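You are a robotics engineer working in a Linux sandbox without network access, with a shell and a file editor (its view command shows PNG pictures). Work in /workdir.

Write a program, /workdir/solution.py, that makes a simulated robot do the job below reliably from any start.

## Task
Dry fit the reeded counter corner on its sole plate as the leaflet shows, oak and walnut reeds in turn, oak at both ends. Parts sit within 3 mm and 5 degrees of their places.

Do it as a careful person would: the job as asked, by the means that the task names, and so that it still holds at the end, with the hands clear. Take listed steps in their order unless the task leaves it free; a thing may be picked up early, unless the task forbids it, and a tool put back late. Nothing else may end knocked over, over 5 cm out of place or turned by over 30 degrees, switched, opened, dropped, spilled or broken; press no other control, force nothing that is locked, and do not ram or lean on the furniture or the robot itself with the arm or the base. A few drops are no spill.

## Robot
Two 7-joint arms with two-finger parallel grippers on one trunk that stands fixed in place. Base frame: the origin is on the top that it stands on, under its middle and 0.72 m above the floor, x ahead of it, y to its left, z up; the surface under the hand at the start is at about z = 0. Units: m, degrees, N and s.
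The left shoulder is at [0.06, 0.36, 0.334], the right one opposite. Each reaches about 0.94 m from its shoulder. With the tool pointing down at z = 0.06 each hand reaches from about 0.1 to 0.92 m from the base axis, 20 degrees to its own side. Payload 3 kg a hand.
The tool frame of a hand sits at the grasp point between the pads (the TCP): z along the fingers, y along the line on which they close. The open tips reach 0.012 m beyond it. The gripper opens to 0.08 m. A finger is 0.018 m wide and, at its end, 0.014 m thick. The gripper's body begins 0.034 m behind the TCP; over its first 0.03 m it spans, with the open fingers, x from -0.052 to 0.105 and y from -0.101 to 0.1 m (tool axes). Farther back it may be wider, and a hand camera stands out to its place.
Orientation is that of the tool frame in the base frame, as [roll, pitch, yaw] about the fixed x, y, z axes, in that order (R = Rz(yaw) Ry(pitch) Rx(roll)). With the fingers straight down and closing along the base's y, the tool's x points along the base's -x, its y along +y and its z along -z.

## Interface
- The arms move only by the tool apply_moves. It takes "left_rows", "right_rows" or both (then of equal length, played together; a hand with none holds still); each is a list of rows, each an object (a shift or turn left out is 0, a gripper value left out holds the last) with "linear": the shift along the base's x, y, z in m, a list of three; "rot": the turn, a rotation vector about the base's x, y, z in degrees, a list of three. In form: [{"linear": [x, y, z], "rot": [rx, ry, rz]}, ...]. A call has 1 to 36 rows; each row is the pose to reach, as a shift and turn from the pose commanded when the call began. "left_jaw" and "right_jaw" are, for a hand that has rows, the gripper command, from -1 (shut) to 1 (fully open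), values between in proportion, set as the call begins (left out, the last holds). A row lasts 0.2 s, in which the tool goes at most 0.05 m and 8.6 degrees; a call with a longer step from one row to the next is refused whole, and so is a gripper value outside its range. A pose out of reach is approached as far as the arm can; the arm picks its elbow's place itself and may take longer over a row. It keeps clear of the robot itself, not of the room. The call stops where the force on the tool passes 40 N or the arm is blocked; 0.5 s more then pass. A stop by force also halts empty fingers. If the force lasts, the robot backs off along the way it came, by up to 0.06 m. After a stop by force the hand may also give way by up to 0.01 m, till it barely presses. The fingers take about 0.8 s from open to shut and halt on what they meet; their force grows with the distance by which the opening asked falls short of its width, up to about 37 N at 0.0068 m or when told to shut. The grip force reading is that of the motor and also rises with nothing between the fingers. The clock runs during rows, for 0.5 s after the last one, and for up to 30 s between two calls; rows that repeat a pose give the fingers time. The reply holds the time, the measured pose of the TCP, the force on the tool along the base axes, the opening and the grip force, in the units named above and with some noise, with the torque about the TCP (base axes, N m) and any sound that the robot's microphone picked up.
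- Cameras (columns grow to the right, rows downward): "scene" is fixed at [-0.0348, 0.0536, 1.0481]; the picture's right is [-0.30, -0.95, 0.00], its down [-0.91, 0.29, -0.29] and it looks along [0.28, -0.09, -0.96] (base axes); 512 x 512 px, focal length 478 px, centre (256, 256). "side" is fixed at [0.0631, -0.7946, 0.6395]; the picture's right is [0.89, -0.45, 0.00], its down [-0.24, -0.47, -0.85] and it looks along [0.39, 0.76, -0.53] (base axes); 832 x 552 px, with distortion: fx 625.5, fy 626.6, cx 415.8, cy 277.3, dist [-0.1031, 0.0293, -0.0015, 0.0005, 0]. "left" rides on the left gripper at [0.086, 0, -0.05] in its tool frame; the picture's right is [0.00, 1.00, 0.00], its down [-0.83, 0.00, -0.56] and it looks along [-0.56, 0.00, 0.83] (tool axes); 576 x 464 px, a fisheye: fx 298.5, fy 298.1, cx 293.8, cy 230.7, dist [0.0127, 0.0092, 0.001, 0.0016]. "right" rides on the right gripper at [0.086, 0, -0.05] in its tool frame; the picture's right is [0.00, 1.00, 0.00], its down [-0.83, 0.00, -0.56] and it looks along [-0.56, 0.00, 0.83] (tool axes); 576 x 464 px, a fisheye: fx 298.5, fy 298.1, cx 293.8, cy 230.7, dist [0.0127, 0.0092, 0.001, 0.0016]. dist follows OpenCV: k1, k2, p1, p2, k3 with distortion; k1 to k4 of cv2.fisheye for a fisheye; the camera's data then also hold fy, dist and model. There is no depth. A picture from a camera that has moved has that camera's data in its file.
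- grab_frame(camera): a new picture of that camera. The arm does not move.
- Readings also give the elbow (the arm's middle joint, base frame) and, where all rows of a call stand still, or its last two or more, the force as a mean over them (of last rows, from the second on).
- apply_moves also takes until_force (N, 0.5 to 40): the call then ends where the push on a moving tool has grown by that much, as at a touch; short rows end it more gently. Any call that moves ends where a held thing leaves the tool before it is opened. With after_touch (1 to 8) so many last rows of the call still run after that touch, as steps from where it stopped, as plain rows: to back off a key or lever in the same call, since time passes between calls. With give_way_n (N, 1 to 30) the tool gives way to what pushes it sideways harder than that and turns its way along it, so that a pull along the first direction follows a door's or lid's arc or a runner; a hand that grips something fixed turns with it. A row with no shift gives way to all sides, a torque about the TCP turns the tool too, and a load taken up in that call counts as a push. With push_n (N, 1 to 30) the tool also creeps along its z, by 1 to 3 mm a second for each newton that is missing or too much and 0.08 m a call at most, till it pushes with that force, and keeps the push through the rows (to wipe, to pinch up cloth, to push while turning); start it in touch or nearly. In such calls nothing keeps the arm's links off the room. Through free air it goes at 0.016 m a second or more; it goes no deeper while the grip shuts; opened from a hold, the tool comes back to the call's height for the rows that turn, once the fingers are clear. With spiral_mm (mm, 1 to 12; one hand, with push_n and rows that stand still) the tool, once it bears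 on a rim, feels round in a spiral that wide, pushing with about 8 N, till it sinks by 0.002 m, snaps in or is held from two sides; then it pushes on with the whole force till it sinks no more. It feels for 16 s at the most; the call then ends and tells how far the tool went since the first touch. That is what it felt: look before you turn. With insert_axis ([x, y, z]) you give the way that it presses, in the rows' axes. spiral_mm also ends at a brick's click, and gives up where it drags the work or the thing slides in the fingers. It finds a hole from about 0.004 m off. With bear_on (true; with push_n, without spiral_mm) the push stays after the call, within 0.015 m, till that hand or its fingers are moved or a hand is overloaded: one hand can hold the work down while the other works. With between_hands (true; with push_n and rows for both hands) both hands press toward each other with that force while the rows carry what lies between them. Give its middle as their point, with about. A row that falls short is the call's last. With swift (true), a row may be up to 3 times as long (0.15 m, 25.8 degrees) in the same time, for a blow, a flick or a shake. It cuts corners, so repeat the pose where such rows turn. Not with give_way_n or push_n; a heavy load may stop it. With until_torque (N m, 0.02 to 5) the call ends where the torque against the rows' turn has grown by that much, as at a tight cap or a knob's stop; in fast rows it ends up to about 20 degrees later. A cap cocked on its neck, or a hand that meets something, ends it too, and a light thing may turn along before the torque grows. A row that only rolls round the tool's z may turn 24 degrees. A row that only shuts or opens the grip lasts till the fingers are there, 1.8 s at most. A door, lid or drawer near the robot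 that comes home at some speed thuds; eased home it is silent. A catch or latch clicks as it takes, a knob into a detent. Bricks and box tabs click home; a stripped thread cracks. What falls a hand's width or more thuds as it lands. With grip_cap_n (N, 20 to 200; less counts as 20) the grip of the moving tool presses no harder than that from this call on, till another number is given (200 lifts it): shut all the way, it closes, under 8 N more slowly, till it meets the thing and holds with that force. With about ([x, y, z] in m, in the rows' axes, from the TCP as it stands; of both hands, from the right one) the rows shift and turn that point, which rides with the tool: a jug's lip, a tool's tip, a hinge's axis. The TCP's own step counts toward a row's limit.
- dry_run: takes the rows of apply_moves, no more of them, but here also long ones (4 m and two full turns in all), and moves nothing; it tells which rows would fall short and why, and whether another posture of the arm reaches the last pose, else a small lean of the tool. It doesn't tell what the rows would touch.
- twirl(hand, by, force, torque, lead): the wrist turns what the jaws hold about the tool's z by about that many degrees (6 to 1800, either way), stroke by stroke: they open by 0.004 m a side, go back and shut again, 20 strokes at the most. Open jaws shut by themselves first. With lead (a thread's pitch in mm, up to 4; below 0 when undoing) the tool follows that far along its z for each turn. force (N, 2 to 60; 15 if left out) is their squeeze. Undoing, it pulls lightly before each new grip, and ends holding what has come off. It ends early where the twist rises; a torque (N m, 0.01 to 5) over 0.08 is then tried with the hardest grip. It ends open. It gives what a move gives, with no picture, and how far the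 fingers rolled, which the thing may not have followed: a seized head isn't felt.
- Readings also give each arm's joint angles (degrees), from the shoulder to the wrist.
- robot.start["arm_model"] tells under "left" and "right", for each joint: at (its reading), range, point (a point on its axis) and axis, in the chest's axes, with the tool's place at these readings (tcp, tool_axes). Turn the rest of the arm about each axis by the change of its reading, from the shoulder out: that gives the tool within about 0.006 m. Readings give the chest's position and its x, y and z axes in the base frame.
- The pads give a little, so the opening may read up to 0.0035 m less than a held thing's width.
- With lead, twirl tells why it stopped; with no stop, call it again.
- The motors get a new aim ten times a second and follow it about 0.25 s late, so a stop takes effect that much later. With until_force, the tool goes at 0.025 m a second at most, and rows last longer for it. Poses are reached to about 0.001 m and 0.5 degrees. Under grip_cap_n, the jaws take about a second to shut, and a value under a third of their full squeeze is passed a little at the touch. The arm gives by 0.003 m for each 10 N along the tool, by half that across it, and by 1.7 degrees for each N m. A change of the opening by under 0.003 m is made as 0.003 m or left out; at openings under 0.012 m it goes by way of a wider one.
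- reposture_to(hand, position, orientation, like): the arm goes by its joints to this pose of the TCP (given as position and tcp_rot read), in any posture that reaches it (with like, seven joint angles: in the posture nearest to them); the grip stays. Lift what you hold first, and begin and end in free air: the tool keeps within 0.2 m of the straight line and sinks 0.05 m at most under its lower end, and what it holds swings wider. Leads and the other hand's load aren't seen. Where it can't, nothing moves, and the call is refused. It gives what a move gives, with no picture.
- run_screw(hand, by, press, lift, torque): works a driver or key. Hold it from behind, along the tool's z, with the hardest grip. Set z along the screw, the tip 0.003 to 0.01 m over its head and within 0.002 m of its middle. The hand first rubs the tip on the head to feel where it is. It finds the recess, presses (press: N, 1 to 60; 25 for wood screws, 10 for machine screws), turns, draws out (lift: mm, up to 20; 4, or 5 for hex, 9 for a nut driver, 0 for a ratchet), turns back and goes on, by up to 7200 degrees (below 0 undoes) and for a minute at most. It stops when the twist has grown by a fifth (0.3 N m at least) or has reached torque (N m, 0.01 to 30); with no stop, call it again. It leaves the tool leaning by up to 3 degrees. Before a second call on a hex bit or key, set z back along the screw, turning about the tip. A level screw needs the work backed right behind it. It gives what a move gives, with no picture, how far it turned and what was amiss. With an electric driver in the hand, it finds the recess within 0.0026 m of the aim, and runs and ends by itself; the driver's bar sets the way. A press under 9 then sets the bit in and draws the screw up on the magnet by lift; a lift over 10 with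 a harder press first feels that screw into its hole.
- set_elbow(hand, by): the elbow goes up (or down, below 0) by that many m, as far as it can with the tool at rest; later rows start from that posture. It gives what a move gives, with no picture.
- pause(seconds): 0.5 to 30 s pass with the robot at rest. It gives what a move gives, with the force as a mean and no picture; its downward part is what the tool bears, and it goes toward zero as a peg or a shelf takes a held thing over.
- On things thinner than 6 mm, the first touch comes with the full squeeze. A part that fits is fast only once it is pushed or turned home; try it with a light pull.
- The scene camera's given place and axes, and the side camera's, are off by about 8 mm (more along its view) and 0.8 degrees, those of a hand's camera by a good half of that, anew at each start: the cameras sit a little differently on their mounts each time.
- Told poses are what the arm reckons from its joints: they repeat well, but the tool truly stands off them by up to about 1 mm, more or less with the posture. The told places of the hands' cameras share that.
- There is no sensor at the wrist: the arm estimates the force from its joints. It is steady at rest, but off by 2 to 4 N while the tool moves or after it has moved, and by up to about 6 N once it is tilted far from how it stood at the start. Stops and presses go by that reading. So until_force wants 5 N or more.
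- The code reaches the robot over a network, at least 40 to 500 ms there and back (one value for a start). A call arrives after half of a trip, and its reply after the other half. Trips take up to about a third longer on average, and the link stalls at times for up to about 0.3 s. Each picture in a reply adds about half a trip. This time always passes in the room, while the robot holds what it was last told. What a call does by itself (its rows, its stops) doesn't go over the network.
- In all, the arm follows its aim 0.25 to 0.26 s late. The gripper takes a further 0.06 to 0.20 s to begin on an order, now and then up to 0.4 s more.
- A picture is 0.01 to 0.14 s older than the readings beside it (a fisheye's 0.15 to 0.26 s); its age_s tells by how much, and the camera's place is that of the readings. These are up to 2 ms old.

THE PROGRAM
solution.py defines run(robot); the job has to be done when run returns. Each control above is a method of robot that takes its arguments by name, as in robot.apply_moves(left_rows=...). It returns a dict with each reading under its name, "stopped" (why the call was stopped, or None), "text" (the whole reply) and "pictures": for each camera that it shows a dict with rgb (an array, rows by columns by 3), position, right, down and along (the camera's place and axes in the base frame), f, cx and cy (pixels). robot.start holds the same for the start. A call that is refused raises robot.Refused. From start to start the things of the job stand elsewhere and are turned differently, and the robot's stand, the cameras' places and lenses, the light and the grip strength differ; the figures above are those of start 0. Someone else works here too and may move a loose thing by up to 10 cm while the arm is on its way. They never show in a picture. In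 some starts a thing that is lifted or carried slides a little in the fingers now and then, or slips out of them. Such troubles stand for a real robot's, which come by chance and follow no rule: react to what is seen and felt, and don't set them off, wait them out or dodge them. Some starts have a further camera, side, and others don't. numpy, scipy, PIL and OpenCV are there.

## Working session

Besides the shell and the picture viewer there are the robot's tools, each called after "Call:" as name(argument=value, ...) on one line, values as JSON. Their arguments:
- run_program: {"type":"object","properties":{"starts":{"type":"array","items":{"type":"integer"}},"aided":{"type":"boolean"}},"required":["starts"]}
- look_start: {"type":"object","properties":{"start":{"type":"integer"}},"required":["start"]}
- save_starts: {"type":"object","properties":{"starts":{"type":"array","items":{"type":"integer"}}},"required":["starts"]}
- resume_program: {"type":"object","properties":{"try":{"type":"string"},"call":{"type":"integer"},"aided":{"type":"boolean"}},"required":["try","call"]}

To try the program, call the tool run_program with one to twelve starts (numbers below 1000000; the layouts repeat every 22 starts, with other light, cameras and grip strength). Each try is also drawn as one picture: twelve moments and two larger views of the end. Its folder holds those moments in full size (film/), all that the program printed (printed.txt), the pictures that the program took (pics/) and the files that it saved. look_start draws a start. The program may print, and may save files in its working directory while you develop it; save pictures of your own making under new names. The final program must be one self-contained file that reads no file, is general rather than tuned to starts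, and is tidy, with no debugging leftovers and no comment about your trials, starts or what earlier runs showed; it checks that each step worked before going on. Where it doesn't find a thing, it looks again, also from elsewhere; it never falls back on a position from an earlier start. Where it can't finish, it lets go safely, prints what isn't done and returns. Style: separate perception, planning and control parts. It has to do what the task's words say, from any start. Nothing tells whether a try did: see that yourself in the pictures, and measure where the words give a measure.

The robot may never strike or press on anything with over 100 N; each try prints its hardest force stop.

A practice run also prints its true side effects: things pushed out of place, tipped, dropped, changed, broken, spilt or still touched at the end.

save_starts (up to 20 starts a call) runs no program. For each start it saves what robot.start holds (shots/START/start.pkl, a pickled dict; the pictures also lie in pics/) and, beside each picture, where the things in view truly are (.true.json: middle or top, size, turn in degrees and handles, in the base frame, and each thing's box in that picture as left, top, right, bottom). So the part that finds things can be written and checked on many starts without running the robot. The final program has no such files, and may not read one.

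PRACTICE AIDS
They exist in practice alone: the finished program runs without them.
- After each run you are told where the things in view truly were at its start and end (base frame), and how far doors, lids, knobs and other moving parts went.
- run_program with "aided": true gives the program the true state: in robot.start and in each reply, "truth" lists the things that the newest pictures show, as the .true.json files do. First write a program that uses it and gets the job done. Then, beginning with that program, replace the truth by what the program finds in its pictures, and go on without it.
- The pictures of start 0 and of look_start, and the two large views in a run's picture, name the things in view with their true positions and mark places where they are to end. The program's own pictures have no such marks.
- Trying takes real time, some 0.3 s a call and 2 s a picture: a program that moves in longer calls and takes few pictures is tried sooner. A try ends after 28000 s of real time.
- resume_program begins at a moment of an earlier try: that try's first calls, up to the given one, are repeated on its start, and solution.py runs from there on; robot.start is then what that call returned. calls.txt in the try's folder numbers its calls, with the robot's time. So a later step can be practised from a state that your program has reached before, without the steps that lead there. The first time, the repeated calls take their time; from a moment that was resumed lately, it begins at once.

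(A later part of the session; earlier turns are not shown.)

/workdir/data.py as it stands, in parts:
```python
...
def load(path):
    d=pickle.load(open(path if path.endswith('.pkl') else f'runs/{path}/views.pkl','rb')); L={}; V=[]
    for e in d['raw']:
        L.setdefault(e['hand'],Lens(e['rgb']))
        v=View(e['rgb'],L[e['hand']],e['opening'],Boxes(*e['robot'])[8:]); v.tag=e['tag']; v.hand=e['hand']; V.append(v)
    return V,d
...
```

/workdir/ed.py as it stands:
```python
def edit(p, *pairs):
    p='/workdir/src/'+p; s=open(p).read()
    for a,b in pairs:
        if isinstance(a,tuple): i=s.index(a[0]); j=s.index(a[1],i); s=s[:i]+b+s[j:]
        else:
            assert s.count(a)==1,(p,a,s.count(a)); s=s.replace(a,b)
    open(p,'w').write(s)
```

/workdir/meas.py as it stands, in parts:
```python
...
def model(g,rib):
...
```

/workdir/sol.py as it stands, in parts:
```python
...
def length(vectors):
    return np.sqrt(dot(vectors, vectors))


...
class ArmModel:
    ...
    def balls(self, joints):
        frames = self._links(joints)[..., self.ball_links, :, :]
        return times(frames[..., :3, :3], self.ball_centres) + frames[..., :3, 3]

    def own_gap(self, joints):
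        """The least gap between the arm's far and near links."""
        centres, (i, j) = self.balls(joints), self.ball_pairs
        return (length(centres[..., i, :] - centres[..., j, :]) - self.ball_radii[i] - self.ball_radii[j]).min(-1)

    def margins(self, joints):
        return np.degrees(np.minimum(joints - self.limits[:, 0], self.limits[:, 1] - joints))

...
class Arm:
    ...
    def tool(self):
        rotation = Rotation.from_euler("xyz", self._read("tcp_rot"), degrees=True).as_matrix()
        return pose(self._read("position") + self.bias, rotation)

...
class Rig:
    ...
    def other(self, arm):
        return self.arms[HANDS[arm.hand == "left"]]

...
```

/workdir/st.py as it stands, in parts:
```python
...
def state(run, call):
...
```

Call:
run_program(starts=[2,4,6,7,8,9,10,13,15,16,17,18], aided=true)

```text
start 2: the program ran to its end; ended at 794 s after 380 calls; force stops 1, the hardest at 44 N; side effects: none; picture: runs/017_start2/film.png
truly, at the start (base frame, m): curved top rib middle [0.201, 0.23, 0.009], turned 98.0 degrees; curved oak cap middle [0.181, -0.141, 0.011], turned 55.0 degrees; oak reed middle [0.36, 0.432, 0.059], turned -82.0 degrees; walnut reed middle [0.368, 0.379, 0.059], turned -82.0 degrees; oak reed middle [0.376, 0.325, 0.059], turned -82.0 degrees; walnut reed middle [0.42, 0.413, 0.059], turned -82.0 degrees; oak reed middle [0.427, 0.36, 0.059], turned -82.0 degrees; walnut reed middle [0.383, 0.272, 0.059], turned -82.0 degrees; oak reed middle [0.435, 0.307, 0.059], turned -82.0 degrees; walnut reed middle [0.443, 0.253, 0.059], turned -82.0 degrees; oak reed middle [0.391, 0.218, 0.059], turned -82.0 degrees; plywood stud middle [0.406, 0.067, 0.051], turned 91.0 degrees; plywood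 stud middle [0.523, -0.024, 0.051], turned 173.0 degrees; plywood stud middle [0.523, 0.046, 0.051], turned 18.0 degrees; plywood stud middle [0.3, -0.352, 0.051], turned 107.0 degrees; beech dowel middle [0.508, -0.29, 0.014], turned -171.0 degrees
truly, at the end (base frame, m): curved top rib middle [0.224, 0.102, 0.026], turned 82.0 degrees; curved oak cap middle [0.192, -0.153, 0.011], turned 89.0 degrees; oak reed middle [0.36, 0.432, 0.059], turned -82.0 degrees; walnut reed middle [0.368, 0.379, 0.059], turned -82.0 degrees; oak reed middle [0.376, 0.325, 0.059], turned -82.0 degrees; walnut reed middle [0.42, 0.413, 0.059], turned -82.0 degrees; oak reed middle [0.427, 0.36, 0.059], turned -82.0 degrees; walnut reed middle [0.383, 0.272, 0.059], turned -82.0 degrees; oak reed middle [0.435, 0.307, 0.059], turned -82.0 degrees; walnut reed middle [0.443, 0.253, 0.059], turned -82.0 degrees; oak reed middle [0.391, 0.218, 0.059], turned -82.0 degrees; plywood stud middle [0.31, 0.139, 0.059], turned -126.0 degrees; plywood stud middle [0.31, -0.039, 0.059], turned -54.0 degrees; plywood stud middle [0.284, 0.082, 0.059], turned -102.0 degrees; plywood stud middle [0.284, 0.018, 0.059], turned -79.0 degrees; beech dowel middle [0.508, -0.29, 0.014], turned -171.0 degrees
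Setback: the right arm was held up on its way.
Setback: the top rib slipped out of the right hand.
Not fitted: top rib, oak reed, oak reed, oak reed, oak reed, oak reed, walnut reed, walnut reed, walnut reed, walnut reed, dowel, dowel, dowel, cap.

start 4: the program ran to its end; ended at 1462 s after 748 calls; force stops 0; side effects: none; picture: runs/017_start4/film.png
truly, at the start (base frame, m): curved top rib middle [0.267, 0.385, 0.009], turned -121.0 degrees; curved oak cap middle [0.206, -0.155, 0.011], turned 109.0 degrees; oak reed middle [0.432, 0.505, 0.059], turned -92.0 degrees; walnut reed middle [0.43, 0.451, 0.059], turned -92.0 degrees; oak reed middle [0.428, 0.397, 0.059], turned -92.0 degrees; walnut reed middle [0.487, 0.475, 0.059], turned -92.0 degrees; oak reed middle [0.485, 0.421, 0.059], turned -92.0 degrees; walnut reed middle [0.425, 0.343, 0.059], turned -92.0 degrees; oak reed middle [0.482, 0.368, 0.059], turned -92.0 degrees; walnut reed middle [0.48, 0.314, 0.059], turned -92.0 degrees; oak reed middle [0.423, 0.289, 0.059], turned -92.0 degrees; plywood stud middle [0.337, -0.021, 0.051], turned 141.0 degrees; plywood stud middle [0.338, 0.152, 0.051], turned -87.0 degrees; plywood stud middle [0.204, 0.05, 0.051], turned -25.0 degrees; plywood stud middle [0.462, -0.303, 0.051], turned 29.0 degrees; beech dowel middle [0.539, 0.183, 0.014], turned 107.0 degrees
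truly, at the end (base frame, m): curved top rib middle [0.289, 0.151, 0.103], turned -90.0 degrees; curved oak cap middle [0.206, -0.155, 0.011], turned 109.0 degrees; oak reed middle [0.266, 0.21, 0.059], turned -146.0 degrees; walnut reed middle [0.258, 0.12, 0.059], turned -147.0 degrees; oak reed middle [0.266, 0.091, 0.059], turned 145.0 degrees; walnut reed middle [0.258, 0.18, 0.059], turned -126.0 degrees; oak reed middle [0.255, 0.15, 0.059], turned 169.0 degrees; walnut reed middle [0.279, 0.063, 0.059], turned -142.0 degrees; oak reed middle [0.295, 0.038, 0.059], turned -171.0 degrees; walnut reed middle [0.278, 0.237, 0.059], turned 145.0 degrees; oak reed middle [0.296, 0.261, 0.076], turned -12.0 degrees; plywood stud middle [0.31, 0.061, 0.059], turned 126.0 degrees; plywood stud middle [0.31, 0.24, 0.059], turned 54.0 degrees; plywood stud middle [0.284, 0.182, 0.059], turned 78.0 degrees; plywood stud middle [0.284, 0.119, 0.059], turned 102.0 degrees; beech dowel middle [0.381, 0.169, 0.006], turned 5.0 degrees
Setback: the top rib is not where it was.
Setback: the right hand did not get where it was sent.
Setback: the right hand did not get where it was sent.
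Setback: the oak reed does not seem to sit right.
Setback: the dowel slipped out of the right hand.
Not fitted: dowel, cap.

start 6: the program ran to its end; ended at 959 s after 534 calls; force stops 0; side effects: none; picture: runs/017_start6/film.png
truly, at the start (base frame, m): curved top rib middle [0.207, 0.125, 0.009], turned -127.0 degrees; curved oak cap middle [0.225, -0.532, 0.011], turned 62.0 degrees; oak reed middle [0.405, 0.27, 0.059], turned -81.0 degrees; walnut reed middle [0.413, 0.217, 0.059], turned -81.0 degrees; oak reed middle [0.421, 0.164, 0.059], turned -81.0 degrees; walnut reed middle [0.464, 0.252, 0.059], turned -81.0 degrees; oak reed middle [0.472, 0.199, 0.059], turned -81.0 degrees; walnut reed middle [0.429, 0.11, 0.059], turned -81.0 degrees; oak reed middle [0.48, 0.145, 0.059], turned -81.0 degrees; walnut reed middle [0.488, 0.092, 0.059], turned -81.0 degrees; oak reed middle [0.437, 0.057, 0.059], turned -81.0 degrees; plywood stud middle [0.534, -0.444, 0.051], turned 29.0 degrees; plywood stud middle [0.516, -0.086, 0.051], turned -66.0 degrees; plywood stud middle [0.5, -0.186, 0.051], turned 24.0 degrees; plywood stud middle [0.514, -0.345, 0.051], turned -99.0 degrees; beech dowel middle [0.44, -0.608, 0.014], turned 57.0 degrees
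truly, at the end (base frame, m): curved top rib middle [0.289, -0.15, 0.103], turned -90.0 degrees; curved oak cap middle [0.254, -0.493, 0.011], turned 120.0 degrees; oak reed middle [0.295, -0.262, 0.059], turned 79.0 degrees; walnut reed middle [0.258, -0.18, 0.059], turned -101.0 degrees; oak reed middle [0.266, -0.091, 0.059], turned -125.0 degrees; walnut reed middle [0.278, -0.237, 0.059], turned 34.0 degrees; oak reed middle [0.265, -0.209, 0.059], turned 171.0 degrees; walnut reed middle [0.278, -0.063, 0.059], turned 169.0 degrees; oak reed middle [0.256, -0.15, 0.059], turned 147.0 degrees; walnut reed middle [0.258, -0.12, 0.059], turned -123.0 degrees; oak reed middle [0.295, -0.038, 0.059], turned -80.0 degrees; plywood stud middle [0.284, -0.182, 0.059], turned 102.0 degrees; plywood stud middle [0.31, -0.061, 0.059], turned 54.0 degrees; plywood stud middle [0.31, -0.24, 0.059], turned -54.0 degrees; plywood stud middle [0.284, -0.118, 0.059], turned -102.0 degrees; beech dowel middle [0.281, -0.15, 0.114], turned 146.0 degrees
Setback: the left hand did not get where it was sent.
Setback: the left hand did not get where it was sent.
Setback: the left hand did not get where it was sent.
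Setback: the left hand did not get where it was sent.
Setback: the left hand did not get where it was sent.
Setback: the left hand did not get where it was sent.
Not fitted: dowel, cap.

start 7: the program ran to its end; ended at 1291 s after 641 calls; force stops 0; side effects: none; picture: runs/017_start7/film.png
truly, at the start (base frame, m): curved top rib middle [0.158, 0.591, 0.009], turned 134.0 degrees; curved oak cap middle [0.236, -0.192, 0.011], turned -84.0 degrees; oak reed middle [0.394, 0.579, 0.059], turned -95.0 degrees; walnut reed middle [0.39, 0.526, 0.059], turned -95.0 degrees; oak reed middle [0.386, 0.472, 0.059], turned -95.0 degrees; walnut reed middle [0.448, 0.548, 0.059], turned -95.0 degrees; oak reed middle [0.444, 0.494, 0.059], turned -95.0 degrees; walnut reed middle [0.382, 0.418, 0.059], turned -95.0 degrees; oak reed middle [0.44, 0.44, 0.059], turned -95.0 degrees; walnut reed middle [0.435, 0.387, 0.059], turned -95.0 degrees; oak reed middle [0.377, 0.364, 0.059], turned -95.0 degrees; plywood stud middle [0.344, 0.227, 0.051], turned 44.0 degrees; plywood stud middle [0.462, 0.131, 0.051], turned 56.0 degrees; plywood stud middle [0.481, 0.02, 0.051], turned -101.0 degrees; plywood stud middle [0.143, -0.109, 0.051], turned -83.0 degrees; beech dowel middle [0.475, -0.094, 0.014], turned -150.0 degrees
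truly, at the end (base frame, m): curved top rib middle [0.239, 0.2, 0.103], turned -90.0 degrees; curved oak cap middle [0.239, 0.2, 0.123], turned -89.0 degrees; oak reed middle [0.206, 0.2, 0.059], turned 144.0 degrees; walnut reed middle [0.228, 0.113, 0.059], turned -154.0 degrees; oak reed middle [0.245, 0.088, 0.059], turned 125.0 degrees; walnut reed middle [0.208, 0.17, 0.059], turned -123.0 degrees; oak reed middle [0.216, 0.259, 0.059], turned 6.0 degrees; walnut reed middle [0.228, 0.287, 0.059], turned -15.0 degrees; oak reed middle [0.216, 0.141, 0.059], turned 145.0 degrees; walnut reed middle [0.208, 0.23, 0.059], turned -101.0 degrees; oak reed middle [0.245, 0.311, 0.059], turned -101.0 degrees; plywood stud middle [0.26, 0.289, 0.059], turned -126.0 degrees; plywood stud middle [0.26, 0.11, 0.059], turned 126.0 degrees; plywood stud middle [0.234, 0.231, 0.059], turned 78.0 degrees; plywood stud middle [0.234, 0.168, 0.059], turned 102.0 degrees; beech dowel middle [0.245, 0.138, 0.114], turned 177.0 degrees
The corner is dry fitted.

start 8: the program ran to its end; ended at 1104 s after 560 calls; force stops 0; side effects: none; picture: runs/017_start8/film.png
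truly, at the start (base frame, m): curved top rib middle [0.211, 0.303, 0.009], turned -81.0 degrees; curved oak cap middle [0.138, -0.176, 0.011], turned 13.0 degrees; oak reed middle [0.447, 0.385, 0.059], turned -96.0 degrees; walnut reed middle [0.441, 0.331, 0.059], turned -96.0 degrees; oak reed middle [0.435, 0.278, 0.059], turned -96.0 degrees; walnut reed middle [0.499, 0.352, 0.059], turned -96.0 degrees; oak reed middle [0.493, 0.298, 0.059], turned -96.0 degrees; walnut reed middle [0.429, 0.224, 0.059], turned -96.0 degrees; oak reed middle [0.487, 0.245, 0.059], turned -96.0 degrees; walnut reed middle [0.481, 0.191, 0.059], turned -96.0 degrees; oak reed middle [0.423, 0.17, 0.059], turned -96.0 degrees; plywood stud middle [0.403, -0.001, 0.02], turned 74.0 degrees; plywood stud middle [0.33, 0.104, 0.053], turned -134.0 degrees; plywood stud middle [0.434, 0.046, 0.051], turned -104.0 degrees; plywood stud middle [0.515, -0.025, 0.051], turned -155.0 degrees; beech dowel middle [0.413, -0.412, 0.014], turned 146.0 degrees
truly, at the end (base frame, m): curved top rib middle [0.289, 0.05, 0.103], turned -90.0 degrees; curved oak cap middle [0.288, 0.049, 0.123], turned -90.0 degrees; oak reed middle [0.295, -0.062, 0.059], turned -147.0 degrees; walnut reed middle [0.258, 0.02, 0.059], turned 37.0 degrees; oak reed middle [0.266, 0.109, 0.059], turned -149.0 degrees; walnut reed middle [0.278, -0.037, 0.059], turned -67.0 degrees; oak reed middle [0.265, -0.009, 0.059], turned -79.0 degrees; walnut reed middle [0.278, 0.137, 0.059], turned -131.0 degrees; oak reed middle [0.256, 0.05, 0.059], turned -153.0 degrees; walnut reed middle [0.258, 0.08, 0.059], turned -51.0 degrees; oak reed middle [0.295, 0.162, 0.059], turned 97.0 degrees; plywood stud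 middle [0.31, -0.04, 0.059], turned -54.0 degrees; plywood stud middle [0.31, 0.139, 0.059], turned 54.0 degrees; plywood stud middle [0.284, 0.081, 0.059], turned -102.0 degrees; plywood stud middle [0.285, 0.018, 0.059], turned -78.0 degrees; beech dowel middle [0.281, 0.05, 0.114], turned 28.0 degrees
Setback: the walnut reed slipped out of the right hand.
Setback: the cap slipped out of the left hand.
The corner is dry fitted.

start 9: the program ran to its end; ended at 392 s after 224 calls; force stops 0; side effects: none; picture: runs/017_start9/film.png
truly, at the start (base frame, m): curved top rib middle [0.243, 0.452, 0.009], turned 74.0 degrees; curved oak cap middle [0.298, -0.366, 0.011], turned 85.0 degrees; oak reed middle [0.455, 0.385, 0.059], turned -101.0 degrees; walnut reed middle [0.445, 0.332, 0.059], turned -101.0 degrees; oak reed middle [0.434, 0.279, 0.059], turned -101.0 degrees; walnut reed middle [0.505, 0.347, 0.059], turned -101.0 degrees; oak reed middle [0.494, 0.294, 0.059], turned -101.0 degrees; walnut reed middle [0.423, 0.226, 0.059], turned -101.0 degrees; oak reed middle [0.484, 0.241, 0.059], turned -101.0 degrees; walnut reed middle [0.473, 0.188, 0.059], turned -101.0 degrees; oak reed middle [0.413, 0.173, 0.059], turned -101.0 degrees; plywood stud middle [0.456, 0.066, 0.051], turned 124.0 degrees; plywood stud middle [0.198, -0.243, 0.051], turned -62.0 degrees; plywood stud middle [0.429, -0.024, 0.051], turned 169.0 degrees; plywood stud middle [0.58, -0.176, 0.009], turned 86.0 degrees; beech dowel middle [0.413, 0.091, 0.014], turned 128.0 degrees
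truly, at the end (base frame, m): curved top rib middle [0.243, 0.452, 0.009], turned 74.0 degrees; curved oak cap middle [0.298, -0.366, 0.011], turned 85.0 degrees; oak reed middle [0.455, 0.385, 0.059], turned -101.0 degrees; walnut reed middle [0.445, 0.332, 0.059], turned -101.0 degrees; oak reed middle [0.434, 0.279, 0.059], turned -101.0 degrees; walnut reed middle [0.505, 0.347, 0.059], turned -101.0 degrees; oak reed middle [0.494, 0.294, 0.059], turned -101.0 degrees; walnut reed middle [0.423, 0.226, 0.059], turned -101.0 degrees; oak reed middle [0.484, 0.241, 0.059], turned -101.0 degrees; walnut reed middle [0.473, 0.188, 0.059], turned -101.0 degrees; oak reed middle [0.413, 0.173, 0.059], turned -101.0 degrees; plywood stud middle [0.31, -0.04, 0.059], turned 126.0 degrees; plywood stud middle [0.284, 0.018, 0.059], turned 102.0 degrees; plywood stud middle [0.31, 0.139, 0.059], turned 54.0 degrees; plywood stud middle [0.284, 0.082, 0.059], turned -102.0 degrees; beech dowel middle [0.413, 0.091, 0.014], turned 128.0 degrees
Setback: the right hand did not get where it was sent.
Setback: the right hand did not get where it was sent.
Setback: the right hand did not get where it was sent.
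Setback: the right hand did not get where it was sent.
Setback: the right hand did not get where it was sent.
Not fitted: top rib, oak reed, oak reed, oak reed, oak reed, oak reed, walnut reed, walnut reed, walnut reed, walnut reed, dowel, dowel, dowel, cap.

start 10: the program ran to its end; ended at 211 s after 105 calls; force stops 0; side effects: none; picture: runs/017_start10/film.png
truly, at the start (base frame, m): curved top rib middle [0.169, 0.074, 0.009], turned 89.0 degrees; curved oak cap middle [0.118, -0.574, 0.011], turned 78.0 degrees; oak reed middle [0.376, 0.125, 0.059], turned -84.0 degrees; walnut reed middle [0.381, 0.072, 0.059], turned -84.0 degrees; oak reed middle [0.386, 0.018, 0.059], turned -84.0 degrees; walnut reed middle [0.434, 0.104, 0.059], turned -84.0 degrees; oak reed middle [0.44, 0.05, 0.059], turned -84.0 degrees; walnut reed middle [0.392, -0.036, 0.059], turned -84.0 degrees; oak reed middle [0.445, -0.004, 0.059], turned -84.0 degrees; walnut reed middle [0.45, -0.057, 0.059], turned -84.0 degrees; oak reed middle [0.397, -0.09, 0.059], turned -84.0 degrees; plywood stud middle [0.456, -0.614, 0.051], turned -131.0 degrees; plywood stud middle [0.276, -0.367, 0.051], turned 146.0 degrees; plywood stud middle [0.409, -0.201, 0.051], turned 1.0 degrees; plywood stud middle [0.335, -0.602, 0.051], turned -42.0 degrees; beech dowel middle [0.477, -0.315, 0.014], turned -168.0 degrees
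truly, at the end (base frame, m): curved top rib middle [0.169, 0.074, 0.009], turned 89.0 degrees; curved oak cap middle [0.118, -0.574, 0.011], turned 78.0 degrees; oak reed middle [0.376, 0.125, 0.059], turned -84.0 degrees; walnut reed middle [0.381, 0.072, 0.059], turned -84.0 degrees; oak reed middle [0.386, 0.018, 0.059], turned -84.0 degrees; walnut reed middle [0.434, 0.104, 0.059], turned -84.0 degrees; oak reed middle [0.44, 0.05, 0.059], turned -84.0 degrees; walnut reed middle [0.392, -0.036, 0.059], turned -84.0 degrees; oak reed middle [0.445, -0.004, 0.059], turned -84.0 degrees; walnut reed middle [0.45, -0.057, 0.059], turned -84.0 degrees; oak reed middle [0.397, -0.09, 0.059], turned -84.0 degrees; plywood stud middle [0.456, -0.614, 0.051], turned -131.0 degrees; plywood stud middle [0.276, -0.367, 0.051], turned 146.0 degrees; plywood stud middle [0.409, -0.201, 0.051], turned 1.0 degrees; plywood stud middle [0.335, -0.602, 0.051], turned -42.0 degrees; beech dowel middle [0.477, -0.315, 0.014], turned -168.0 degrees
Setback: the left hand did not get where it was sent.
Setback: the left hand did not get where it was sent.
Setback: the left hand did not get where it was sent.
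Setback: the left hand did not get where it was sent.
Setback: the left hand did not get where it was sent.
Not fitted: stud, stud, stud, stud, top rib, oak reed, oak reed, oak reed, oak reed, oak reed, walnut reed, walnut reed, walnut reed, walnut reed, dowel, dowel, dowel, cap.

start 13: the program ran to its end; ended at 1145 s after 574 calls; force stops 0; side effects: none; picture: runs/017_start13/film.png
truly, at the start (base frame, m): curved top rib middle [0.068, 0.579, 0.009], turned 42.0 degrees; curved oak cap middle [0.183, -0.059, 0.011], turned -98.0 degrees; oak reed middle [0.348, 0.539, 0.059], turned -76.0 degrees; walnut reed middle [0.361, 0.487, 0.059], turned -76.0 degrees; oak reed middle [0.374, 0.435, 0.059], turned -76.0 degrees; walnut reed middle [0.409, 0.527, 0.059], turned -76.0 degrees; oak reed middle [0.422, 0.475, 0.059], turned -76.0 degrees; walnut reed middle [0.388, 0.382, 0.059], turned -76.0 degrees; oak reed middle [0.435, 0.422, 0.059], turned -76.0 degrees; walnut reed middle [0.449, 0.37, 0.059], turned -76.0 degrees; oak reed middle [0.401, 0.33, 0.059], turned -76.0 degrees; plywood stud middle [0.178, 0.199, 0.051], turned 87.0 degrees; plywood stud middle [0.291, 0.234, 0.051], turned 20.0 degrees; plywood stud middle [0.313, 0.062, 0.051], turned -112.0 degrees; plywood stud middle [0.478, -0.184, 0.051], turned -93.0 degrees; beech dowel middle [0.381, 0.132, 0.014], turned -5.0 degrees
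truly, at the end (base frame, m): curved top rib middle [0.239, 0.2, 0.103], turned -90.0 degrees; curved oak cap middle [0.239, 0.199, 0.123], turned -90.0 degrees; oak reed middle [0.206, 0.2, 0.059], turned 146.0 degrees; walnut reed middle [0.228, 0.113, 0.059], turned -137.0 degrees; oak reed middle [0.246, 0.088, 0.059], turned 123.0 degrees; walnut reed middle [0.208, 0.17, 0.059], turned -34.0 degrees; oak reed middle [0.216, 0.259, 0.059], turned 35.0 degrees; walnut reed middle [0.228, 0.287, 0.059], turned 30.0 degrees; oak reed middle [0.216, 0.141, 0.059], turned 152.0 degrees; walnut reed middle [0.208, 0.23, 0.059], turned -79.0 degrees; oak reed middle [0.245, 0.312, 0.059], turned 101.0 degrees; plywood stud middle [0.26, 0.289, 0.059], turned -126.0 degrees; plywood stud middle [0.26, 0.11, 0.059], turned 126.0 degrees; plywood stud middle [0.234, 0.231, 0.059], turned 78.0 degrees; plywood stud middle [0.234, 0.168, 0.059], turned -78.0 degrees; beech dowel middle [0.231, 0.2, 0.114], turned -21.0 degrees
The corner is dry fitted.

start 15: the program ran to its end; ended at 936 s after 524 calls; force stops 0; side effects: none; picture: runs/017_start15/film.png
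truly, at the start (base frame, m): curved top rib middle [0.201, 0.538, 0.009], turned -35.0 degrees; curved oak cap middle [0.15, 0.127, 0.011], turned 76.0 degrees; oak reed middle [0.43, 0.471, 0.059], turned -97.0 degrees; walnut reed middle [0.424, 0.417, 0.059], turned -97.0 degrees; oak reed middle [0.417, 0.364, 0.059], turned -97.0 degrees; walnut reed middle [0.482, 0.438, 0.059], turned -97.0 degrees; oak reed middle [0.476, 0.384, 0.059], turned -97.0 degrees; walnut reed middle [0.411, 0.31, 0.059], turned -97.0 degrees; oak reed middle [0.469, 0.33, 0.059], turned -97.0 degrees; walnut reed middle [0.463, 0.277, 0.059], turned -97.0 degrees; oak reed middle [0.404, 0.257, 0.059], turned -97.0 degrees; plywood stud middle [0.38, 0.066, 0.051], turned -85.0 degrees; plywood stud middle [0.319, 0.007, 0.051], turned -98.0 degrees; plywood stud middle [0.494, 0.092, 0.051], turned 104.0 degrees; plywood stud middle [0.538, -0.305, 0.051], turned 55.0 degrees; beech dowel middle [0.453, 0.107, 0.014], turned -20.0 degrees
truly, at the end (base frame, m): curved top rib middle [0.289, 0.15, 0.103], turned -90.0 degrees; curved oak cap middle [0.289, 0.151, 0.123], turned -90.0 degrees; oak reed middle [0.255, 0.15, 0.059], turned 172.0 degrees; walnut reed middle [0.258, 0.12, 0.059], turned 147.0 degrees; oak reed middle [0.265, 0.091, 0.059], turned 124.0 degrees; walnut reed middle [0.258, 0.18, 0.059], turned 30.0 degrees; oak reed middle [0.266, 0.209, 0.059], turned 95.0 degrees; walnut reed middle [0.278, 0.063, 0.059], turned -125.0 degrees; oak reed middle [0.295, 0.038, 0.059], turned 144.0 degrees; walnut reed middle [0.279, 0.237, 0.059], turned 164.0 degrees; oak reed middle [0.296, 0.262, 0.059], turned -168.0 degrees; plywood stud middle [0.31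, 0.061, 0.059], turned -54.0 degrees; plywood stud middle [0.31, 0.239, 0.059], turned 54.0 degrees; plywood stud middle [0.284, 0.182, 0.059], turned -102.0 degrees; plywood stud middle [0.285, 0.119, 0.059], turned 102.0 degrees; beech dowel middle [0.295, 0.089, 0.114], turned 124.0 degrees
The corner is dry fitted.

start 16: the program ran to its end; ended at 988 s after 551 calls; force stops 0; side effects: none; picture: runs/017_start16/film.png
truly, at the start (base frame, m): curved top rib middle [0.222, 0.583, 0.009], turned 36.0 degrees; curved oak cap middle [0.29, -0.178, 0.011], turned -91.0 degrees; oak reed middle [0.407, 0.513, 0.059], turned -84.0 degrees; walnut reed middle [0.413, 0.459, 0.059], turned -84.0 degrees; oak reed middle [0.419, 0.405, 0.059], turned -84.0 degrees; walnut reed middle [0.466, 0.492, 0.059], turned -84.0 degrees; oak reed middle [0.472, 0.438, 0.059], turned -84.0 degrees; walnut reed middle [0.425, 0.352, 0.059], turned -84.0 degrees; oak reed middle [0.478, 0.385, 0.059], turned -84.0 degrees; walnut reed middle [0.483, 0.331, 0.059], turned -84.0 degrees; oak reed middle [0.431, 0.298, 0.059], turned -84.0 degrees; plywood stud middle [0.331, 0.003, 0.051], turned -169.0 degrees; plywood stud middle [0.421, 0.161, 0.051], turned -53.0 degrees; plywood stud middle [0.488, 0.078, 0.051], turned 142.0 degrees; plywood stud middle [0.518, -0.142, 0.051], turned -137.0 degrees; beech dowel middle [0.439, 0.085, 0.014], turned 170.0 degrees
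truly, at the end (base frame, m): curved top rib middle [0.289, 0.15, 0.103], turned -90.0 degrees; curved oak cap middle [0.289, 0.15, 0.123], turned -90.0 degrees; oak reed middle [0.265, 0.209, 0.059], turned -146.0 degrees; walnut reed middle [0.258, 0.18, 0.059], turned -127.0 degrees; oak reed middle [0.266, 0.091, 0.059], turned 34.0 degrees; walnut reed middle [0.278, 0.237, 0.059], turned -127.0 degrees; oak reed middle [0.255, 0.15, 0.059], turned 169.0 degrees; walnut reed middle [0.278, 0.063, 0.059], turned -167.0 degrees; oak reed middle [0.295, 0.038, 0.059], turned 169.0 degrees; walnut reed middle [0.258, 0.12, 0.059], turned -123.0 degrees; oak reed middle [0.295, 0.262, 0.059], turned -101.0 degrees; plywood stud middle [0.31, 0.239, 0.059], turned 54.0 degrees; plywood stud middle [0.31, 0.061, 0.059], turned -54.0 degrees; plywood stud middle [0.284, 0.182, 0.059], turned -102.0 degrees; plywood stud middle [0.284, 0.118, 0.059], turned -78.0 degrees; beech dowel middle [0.295, 0.212, 0.114], turned 161.0 degrees
Setback: the walnut reed does not seem to sit right.
The corner is dry fitted.

start 17: the program ran to its end; ended at 1230 s after 693 calls; force stops 0; side effects: none; picture: runs/017_start17/film.png
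truly, at the start (base frame, m): curved top rib middle [0.131, 0.18, 0.009], turned -11.0 degrees; curved oak cap middle [0.245, -0.491, 0.011], turned 88.0 degrees; oak reed middle [0.393, 0.118, 0.059], turned -101.0 degrees; walnut reed middle [0.383, 0.065, 0.059], turned -101.0 degrees; oak reed middle [0.372, 0.013, 0.059], turned -101.0 degrees; walnut reed middle [0.443, 0.081, 0.059], turned -101.0 degrees; oak reed middle [0.432, 0.028, 0.059], turned -101.0 degrees; walnut reed middle [0.361, -0.04, 0.059], turned -101.0 degrees; oak reed middle [0.421, -0.025, 0.059], turned -101.0 degrees; walnut reed middle [0.411, -0.078, 0.059], turned -101.0 degrees; oak reed middle [0.351, -0.093, 0.059], turned -101.0 degrees; plywood stud middle [0.309, -0.196, 0.051], turned -22.0 degrees; plywood stud middle [0.438, -0.189, 0.051], turned 12.0 degrees; plywood stud middle [0.424, -0.634, 0.051], turned 44.0 degrees; plywood stud middle [0.364, -0.655, 0.051], turned 50.0 degrees; beech dowel middle [0.465, -0.455, 0.014], turned -4.0 degrees
truly, at the end (base frame, m): curved top rib middle [0.239, -0.2, 0.103], turned -90.0 degrees; curved oak cap middle [0.238, -0.201, 0.123], turned -90.0 degrees; oak reed middle [0.245, -0.312, 0.059], turned 88.0 degrees; walnut reed middle [0.208, -0.23, 0.059], turned -122.0 degrees; oak reed middle [0.216, -0.14, 0.059], turned -147.0 degrees; walnut reed middle [0.228, -0.287, 0.059], turned 79.0 degrees; oak reed middle [0.216, -0.259, 0.059], turned 34.0 degrees; walnut reed middle [0.228, -0.113, 0.059], turned 147.0 degrees; oak reed middle [0.205, -0.2, 0.059], turned 108.0 degrees; walnut reed middle [0.208, -0.17, 0.059], turned -110.0 degrees; oak reed middle [0.245, -0.088, 0.059], turned 103.0 degrees;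 plywood stud middle [0.26, -0.11, 0.059], turned -126.0 degrees; plywood stud middle [0.26, -0.289, 0.059], turned -54.0 degrees; plywood stud middle [0.234, -0.231, 0.059], turned -78.0 degrees; plywood stud middle [0.234, -0.168, 0.059], turned -102.0 degrees; beech dowel middle [0.231, -0.201, 0.114], turned -34.0 degrees
Setback: the dowel is not where it was.
The corner is dry fitted.

start 18: the program ran to its end; ended at 1029 s after 557 calls; force stops 1, the hardest at 40 N; side effects: none; picture: runs/017_start18/film.png
truly, at the start (base frame, m): curved top rib middle [0.129, 0.161, 0.009], turned -4.0 degrees; curved oak cap middle [0.214, -0.319, 0.011], turned 105.0 degrees; oak reed middle [0.429, 0.399, 0.059], turned -94.0 degrees; walnut reed middle [0.425, 0.345, 0.059], turned -94.0 degrees; oak reed middle [0.421, 0.291, 0.059], turned -94.0 degrees; walnut reed middle [0.483, 0.368, 0.059], turned -94.0 degrees; oak reed middle [0.479, 0.314, 0.059], turned -94.0 degrees; walnut reed middle [0.417, 0.237, 0.059], turned -94.0 degrees; oak reed middle [0.475, 0.26, 0.059], turned -94.0 degrees; walnut reed middle [0.471, 0.206, 0.059], turned -94.0 degrees; oak reed middle [0.413, 0.183, 0.059], turned -94.0 degrees; plywood stud middle [0.209, -0.146, 0.051], turned -7.0 degrees; plywood stud middle [0.552, -0.282, 0.051], turned 72.0 degrees; plywood stud middle [0.36, -0.052, 0.01], turned -2.0 degrees; plywood stud middle [0.463, -0.441, 0.051], turned -101.0 degrees; beech dowel middle [0.421, -0.07, 0.014], turned 33.0 degrees
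truly, at the end (base frame, m): curved top rib middle [0.289, 0.0, 0.103], turned -90.0 degrees; curved oak cap middle [0.239, -0.315, 0.011], turned 108.0 degrees; oak reed middle [0.295, -0.112, 0.059], turned -170.0 degrees; walnut reed middle [0.258, -0.03, 0.059], turned -79.0 degrees; oak reed middle [0.266, 0.059, 0.059], turned -140.0 degrees; walnut reed middle [0.278, -0.087, 0.059], turned -150.0 degrees; oak reed middle [0.266, -0.059, 0.059], turned -124.0 degrees; walnut reed middle [0.278, 0.087, 0.059], turned -124.0 degrees; oak reed middle [0.256, 0.0, 0.059], turned -120.0 degrees; walnut reed middle [0.258, 0.03, 0.059], turned 171.0 degrees; oak reed middle [0.295, 0.112, 0.059], turned -170.0 degrees; plywood stud middle [0.31, -0.089, 0.059], turned -54.0 degrees; plywood stud middle [0.284, 0.032, 0.059], turned 78.0 degrees; plywood stud middle [0.31, 0.09, 0.059], turned 54.0 degrees; plywood stud middle [0.284, -0.031, 0.059], turned -78.0 degrees; beech dowel middle [0.281, 0.0, 0.114], turned -42.0 degrees
Setback: the cap is not where it was.
Setback: the left hand did not get where it was sent.
Setback: the left hand did not get where it was sent.
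Setback: the left hand did not get where it was sent.
Setback: the left hand did not get where it was sent.
Setback: the left hand did not get where it was sent.
Not fitted: cap.
```

```bash
cd /workdir
for s in 6 9 10 18; do echo == $s; grep -m2 -B4 "MISHAP.*did not get" runs/017_start$s/log.txt | cut -d' ' -f1,3- | cut -c1-420; done
```

```text
== 6
left_moment: -0.2, -0.09]
left_grip_width:
left_finger_force:
left_joint [44.4, 60.9, 47.1, 79.2, -52.9, 74.7,
[444 MISHAP the left hand did not get where it was sent None
--
left_moment: -0.14, -0.07]
left_grip_width:
left_finger_force:
left_joint [44.0, 61.2, 47.4, 79.3, -52.9, 74.4
[502 MISHAP the left hand did not get where it was sent None
== 9
left_moment: -0.02, 0.05]
left_grip_width:
left_finger_force:
left_joint [15.5, -43.8, -0.1, 94.9, -0.1, 110.1, -4
[188 MISHAP the right hand did not get where it was sent None
--
left_moment: -0.02, 0.05]
left_grip_width:
left_finger_force:
left_joint [15.5, -43.8, -0.1, 94.9, -0.1, 110.1, -4
[199 MISHAP the right hand did not get where it was sent None
== 10
left_moment: 0.19, 0.02]
left_grip_width:
left_finger_force:
left_joint [54.1, 41.3, 26.8, 98.1, -24.0, 46.3, -88.1]
[73 MISHAP the left hand did not get where it was sent None
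--
left_moment: 0.14, 0.06]
left_grip_width:
left_finger_force:
left_joint [53.9, 41.5, 27.1, 97.8, -24.6, 47.0, -87.
[80 MISHAP the left hand did not get where it was sent None
== 18
left_moment: 0.09, -0.07]
left_grip_width:
left_finger_force:
left_joint [74.3, 41.7, -0.9, 91.2, 0.9, 46.9, -17
[525 MISHAP the left hand did not get where it was sent None
--
left_moment: 0.15, -0.06]
left_grip_width:
left_finger_force:
left_joint [73.6, 41.9, 0.0, 90.7, 0.1, 47.6, -178
[532 MISHAP the left hand did not get where it was sent None
```

```bash
cd /workdir && for s in 6 9 10 18; do echo == $s; grep '^\[' runs/017_start$s/log.txt | grep -m1 -B4 "MISHAP.*did not get" | cut -d' ' -f1,3- | cut -c1-150; done; echo; grep -h "^\[.*short" runs/017_start*/log.txt | cut -c1-300 | head -3; python3 - <<'E'
from st import *
for run,call in (('017_start6',444),('017_start9',188),('017_start10',73),('017_start18',525)):
    d=pickle.load(open(f'runs/{run}/state{call}.pkl','rb')); j=state(run,call); a=j.arm; o=j.rig.other(a)
    t=d['readings']['text']; print(run,[l for l in t.split('\n') if 'short' in l or 'stop' in l])
    g=length(a.model.balls(a.joints)[:,None]-o.model.balls(o.joints))-a.model.ball_radii[:,None]-o.model.ball_radii; i,k=np.unravel_index(g.argmin(),g.shape)
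    print('   gap',round(g.min()*1e3),'ball',i,a.model.ball_links[i],a.model.balls(a.joints)[i],'other',k,'own',round(a.model.own_gap(a.joints)*1e3),'margins',a.model.margins(a.joints).round(),'tcp',a.tool[:3,3])
E
```

```text
== 6
[438   seat v81 True
[438 PLAN 2s left dowel [ 241.14 -298.78   14.  ] -> slot14 cost 2.5/1.2/0.5 lean 14 open 24
[443    _spot dowel v82 [ 0.47  1.02 -0.    0.    0.    0.  ] sup 0.98 n 34
[444    move left F [-0.3 -1.4 -0.1] w 24.0 z 76.7 stop: None clock: 780.8
[444 MISHAP the left hand did not get where it was sent None
== 9
[181   seat v37 True
[181 PLAN 1s right top rib [245.43 452.34   9.  ] -> slot4 cost 3.8/0.0/0.0 lean 29 open 78
[187    _spot top rib v38 [ 0.71 -0.78  0.   -0.   -0.   -0.08] sup 1.00 n 594
[188    move right F [0.6 0.1 0.7] w 78.7 z 65.6 stop: None clock: 344.2
[188 MISHAP the right hand did not get where it was sent None
== 10
[67 RECOUNT 260s lacking {}
[67 PLAN 2s left dowel [ 202.03 -295.22   14.  ] -> [420.   269.09  14.  ] cost 0.0/0.0/0.0 lean 0 open 32
[72    _spot dowel v18 [-1.03  0.26  0.    0.    0.    0.  ] sup 1.00 n 30
[73    move left F [ 1.  -0.2 -1.2] w 31.5 z 106.0 stop: None clock: 165.5
[73 MISHAP the left hand did not get where it was sent None
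== 18
[520   seat v99 True
[520 PLAN 0s left cap [ 240.71 -314.54   11.  ] -> slot17 cost 0.0/0.0/0.0 lean 0 open 78
[524    _spot cap v100 [ 0.28 -0.08  0.   -0.    0.    0.16] sup 0.96 n 200
[525    move left F [ 1.9 -1.  -0.6] w 78.1 z 106.6 stop: None clock: 986.9
[525 MISHAP the left hand did not get where it was sent None

017_start6 ["left hand out of reach, approached as far as the arm can: row 5 (row 5: the arm would meet the robot's body; short by 0.024 m and 0.0 degrees)"]
   gap 31 ball 29 7 [ 0.171 -0.28   0.143] other 3 own 356 margins [120.  38. 117.  73. 111. 104.  11.] tcp [ 0.241 -0.298  0.077]
017_start9 ["right hand out of reach, approached as far as the arm can: row 6 (row 6: the arm would meet the robot's body; short by 0.021 m and 0.0 degrees)"]
   gap 36 ball 20 5 [0.169 0.268 0.191] other 2 own 407 margins [ 98.  35. 151.  64. 135.  52.  48.] tcp [0.262 0.447 0.066]
017_start10 ["left hand out of reach, approached as far as the arm can: row 3 (row 3: the arm would meet the robot's body; short by 0.006 m and 0.0 degrees)"]
   gap 31 ball 20 5 [ 0.131 -0.204  0.313] other 8 own 339 margins [110.  58. 137.  76. 140.  79. 121.] tcp [ 0.201 -0.295  0.106]
017_start18 ["left hand out of reach, approached as far as the arm can: row 3 (row 3: the arm would meet the robot's body; short by 0.013 m and 0.0 degrees)", 'stops so far: 1, the hardest at 40 N']
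   gap 28 ball 20 5 [ 0.16  -0.247  0.314] other 8 own 399 margins [ 90.  57. 163.  83. 163.  80.  30.] tcp [ 0.256 -0.309  0.107]
```

```bash
cd /workdir && wc -l src/*.py && ls runs | tail -30
```

```text
   229 src/00_geometry.py
   414 src/10_models.py
   276 src/20_perception.py
   300 src/30_search.py
    80 src/35_room.py
   165 src/40_motion.py
   358 src/50_transfer.py
   460 src/60_control.py
   113 src/70_job.py
  2395 total
009_start3
010_start3
011_start0
011_start1
011_start14
011_start3
012_start14
013_start0
013_start1
013_start11
013_start12
013_start19
013_start20
013_start3
013_start5
014_start3
015_start1
016_start1
017_start10
017_start13
017_start15
017_start16
017_start17
017_start18
017_start2
017_start4
017_start6
017_start7
017_start8
017_start9
```

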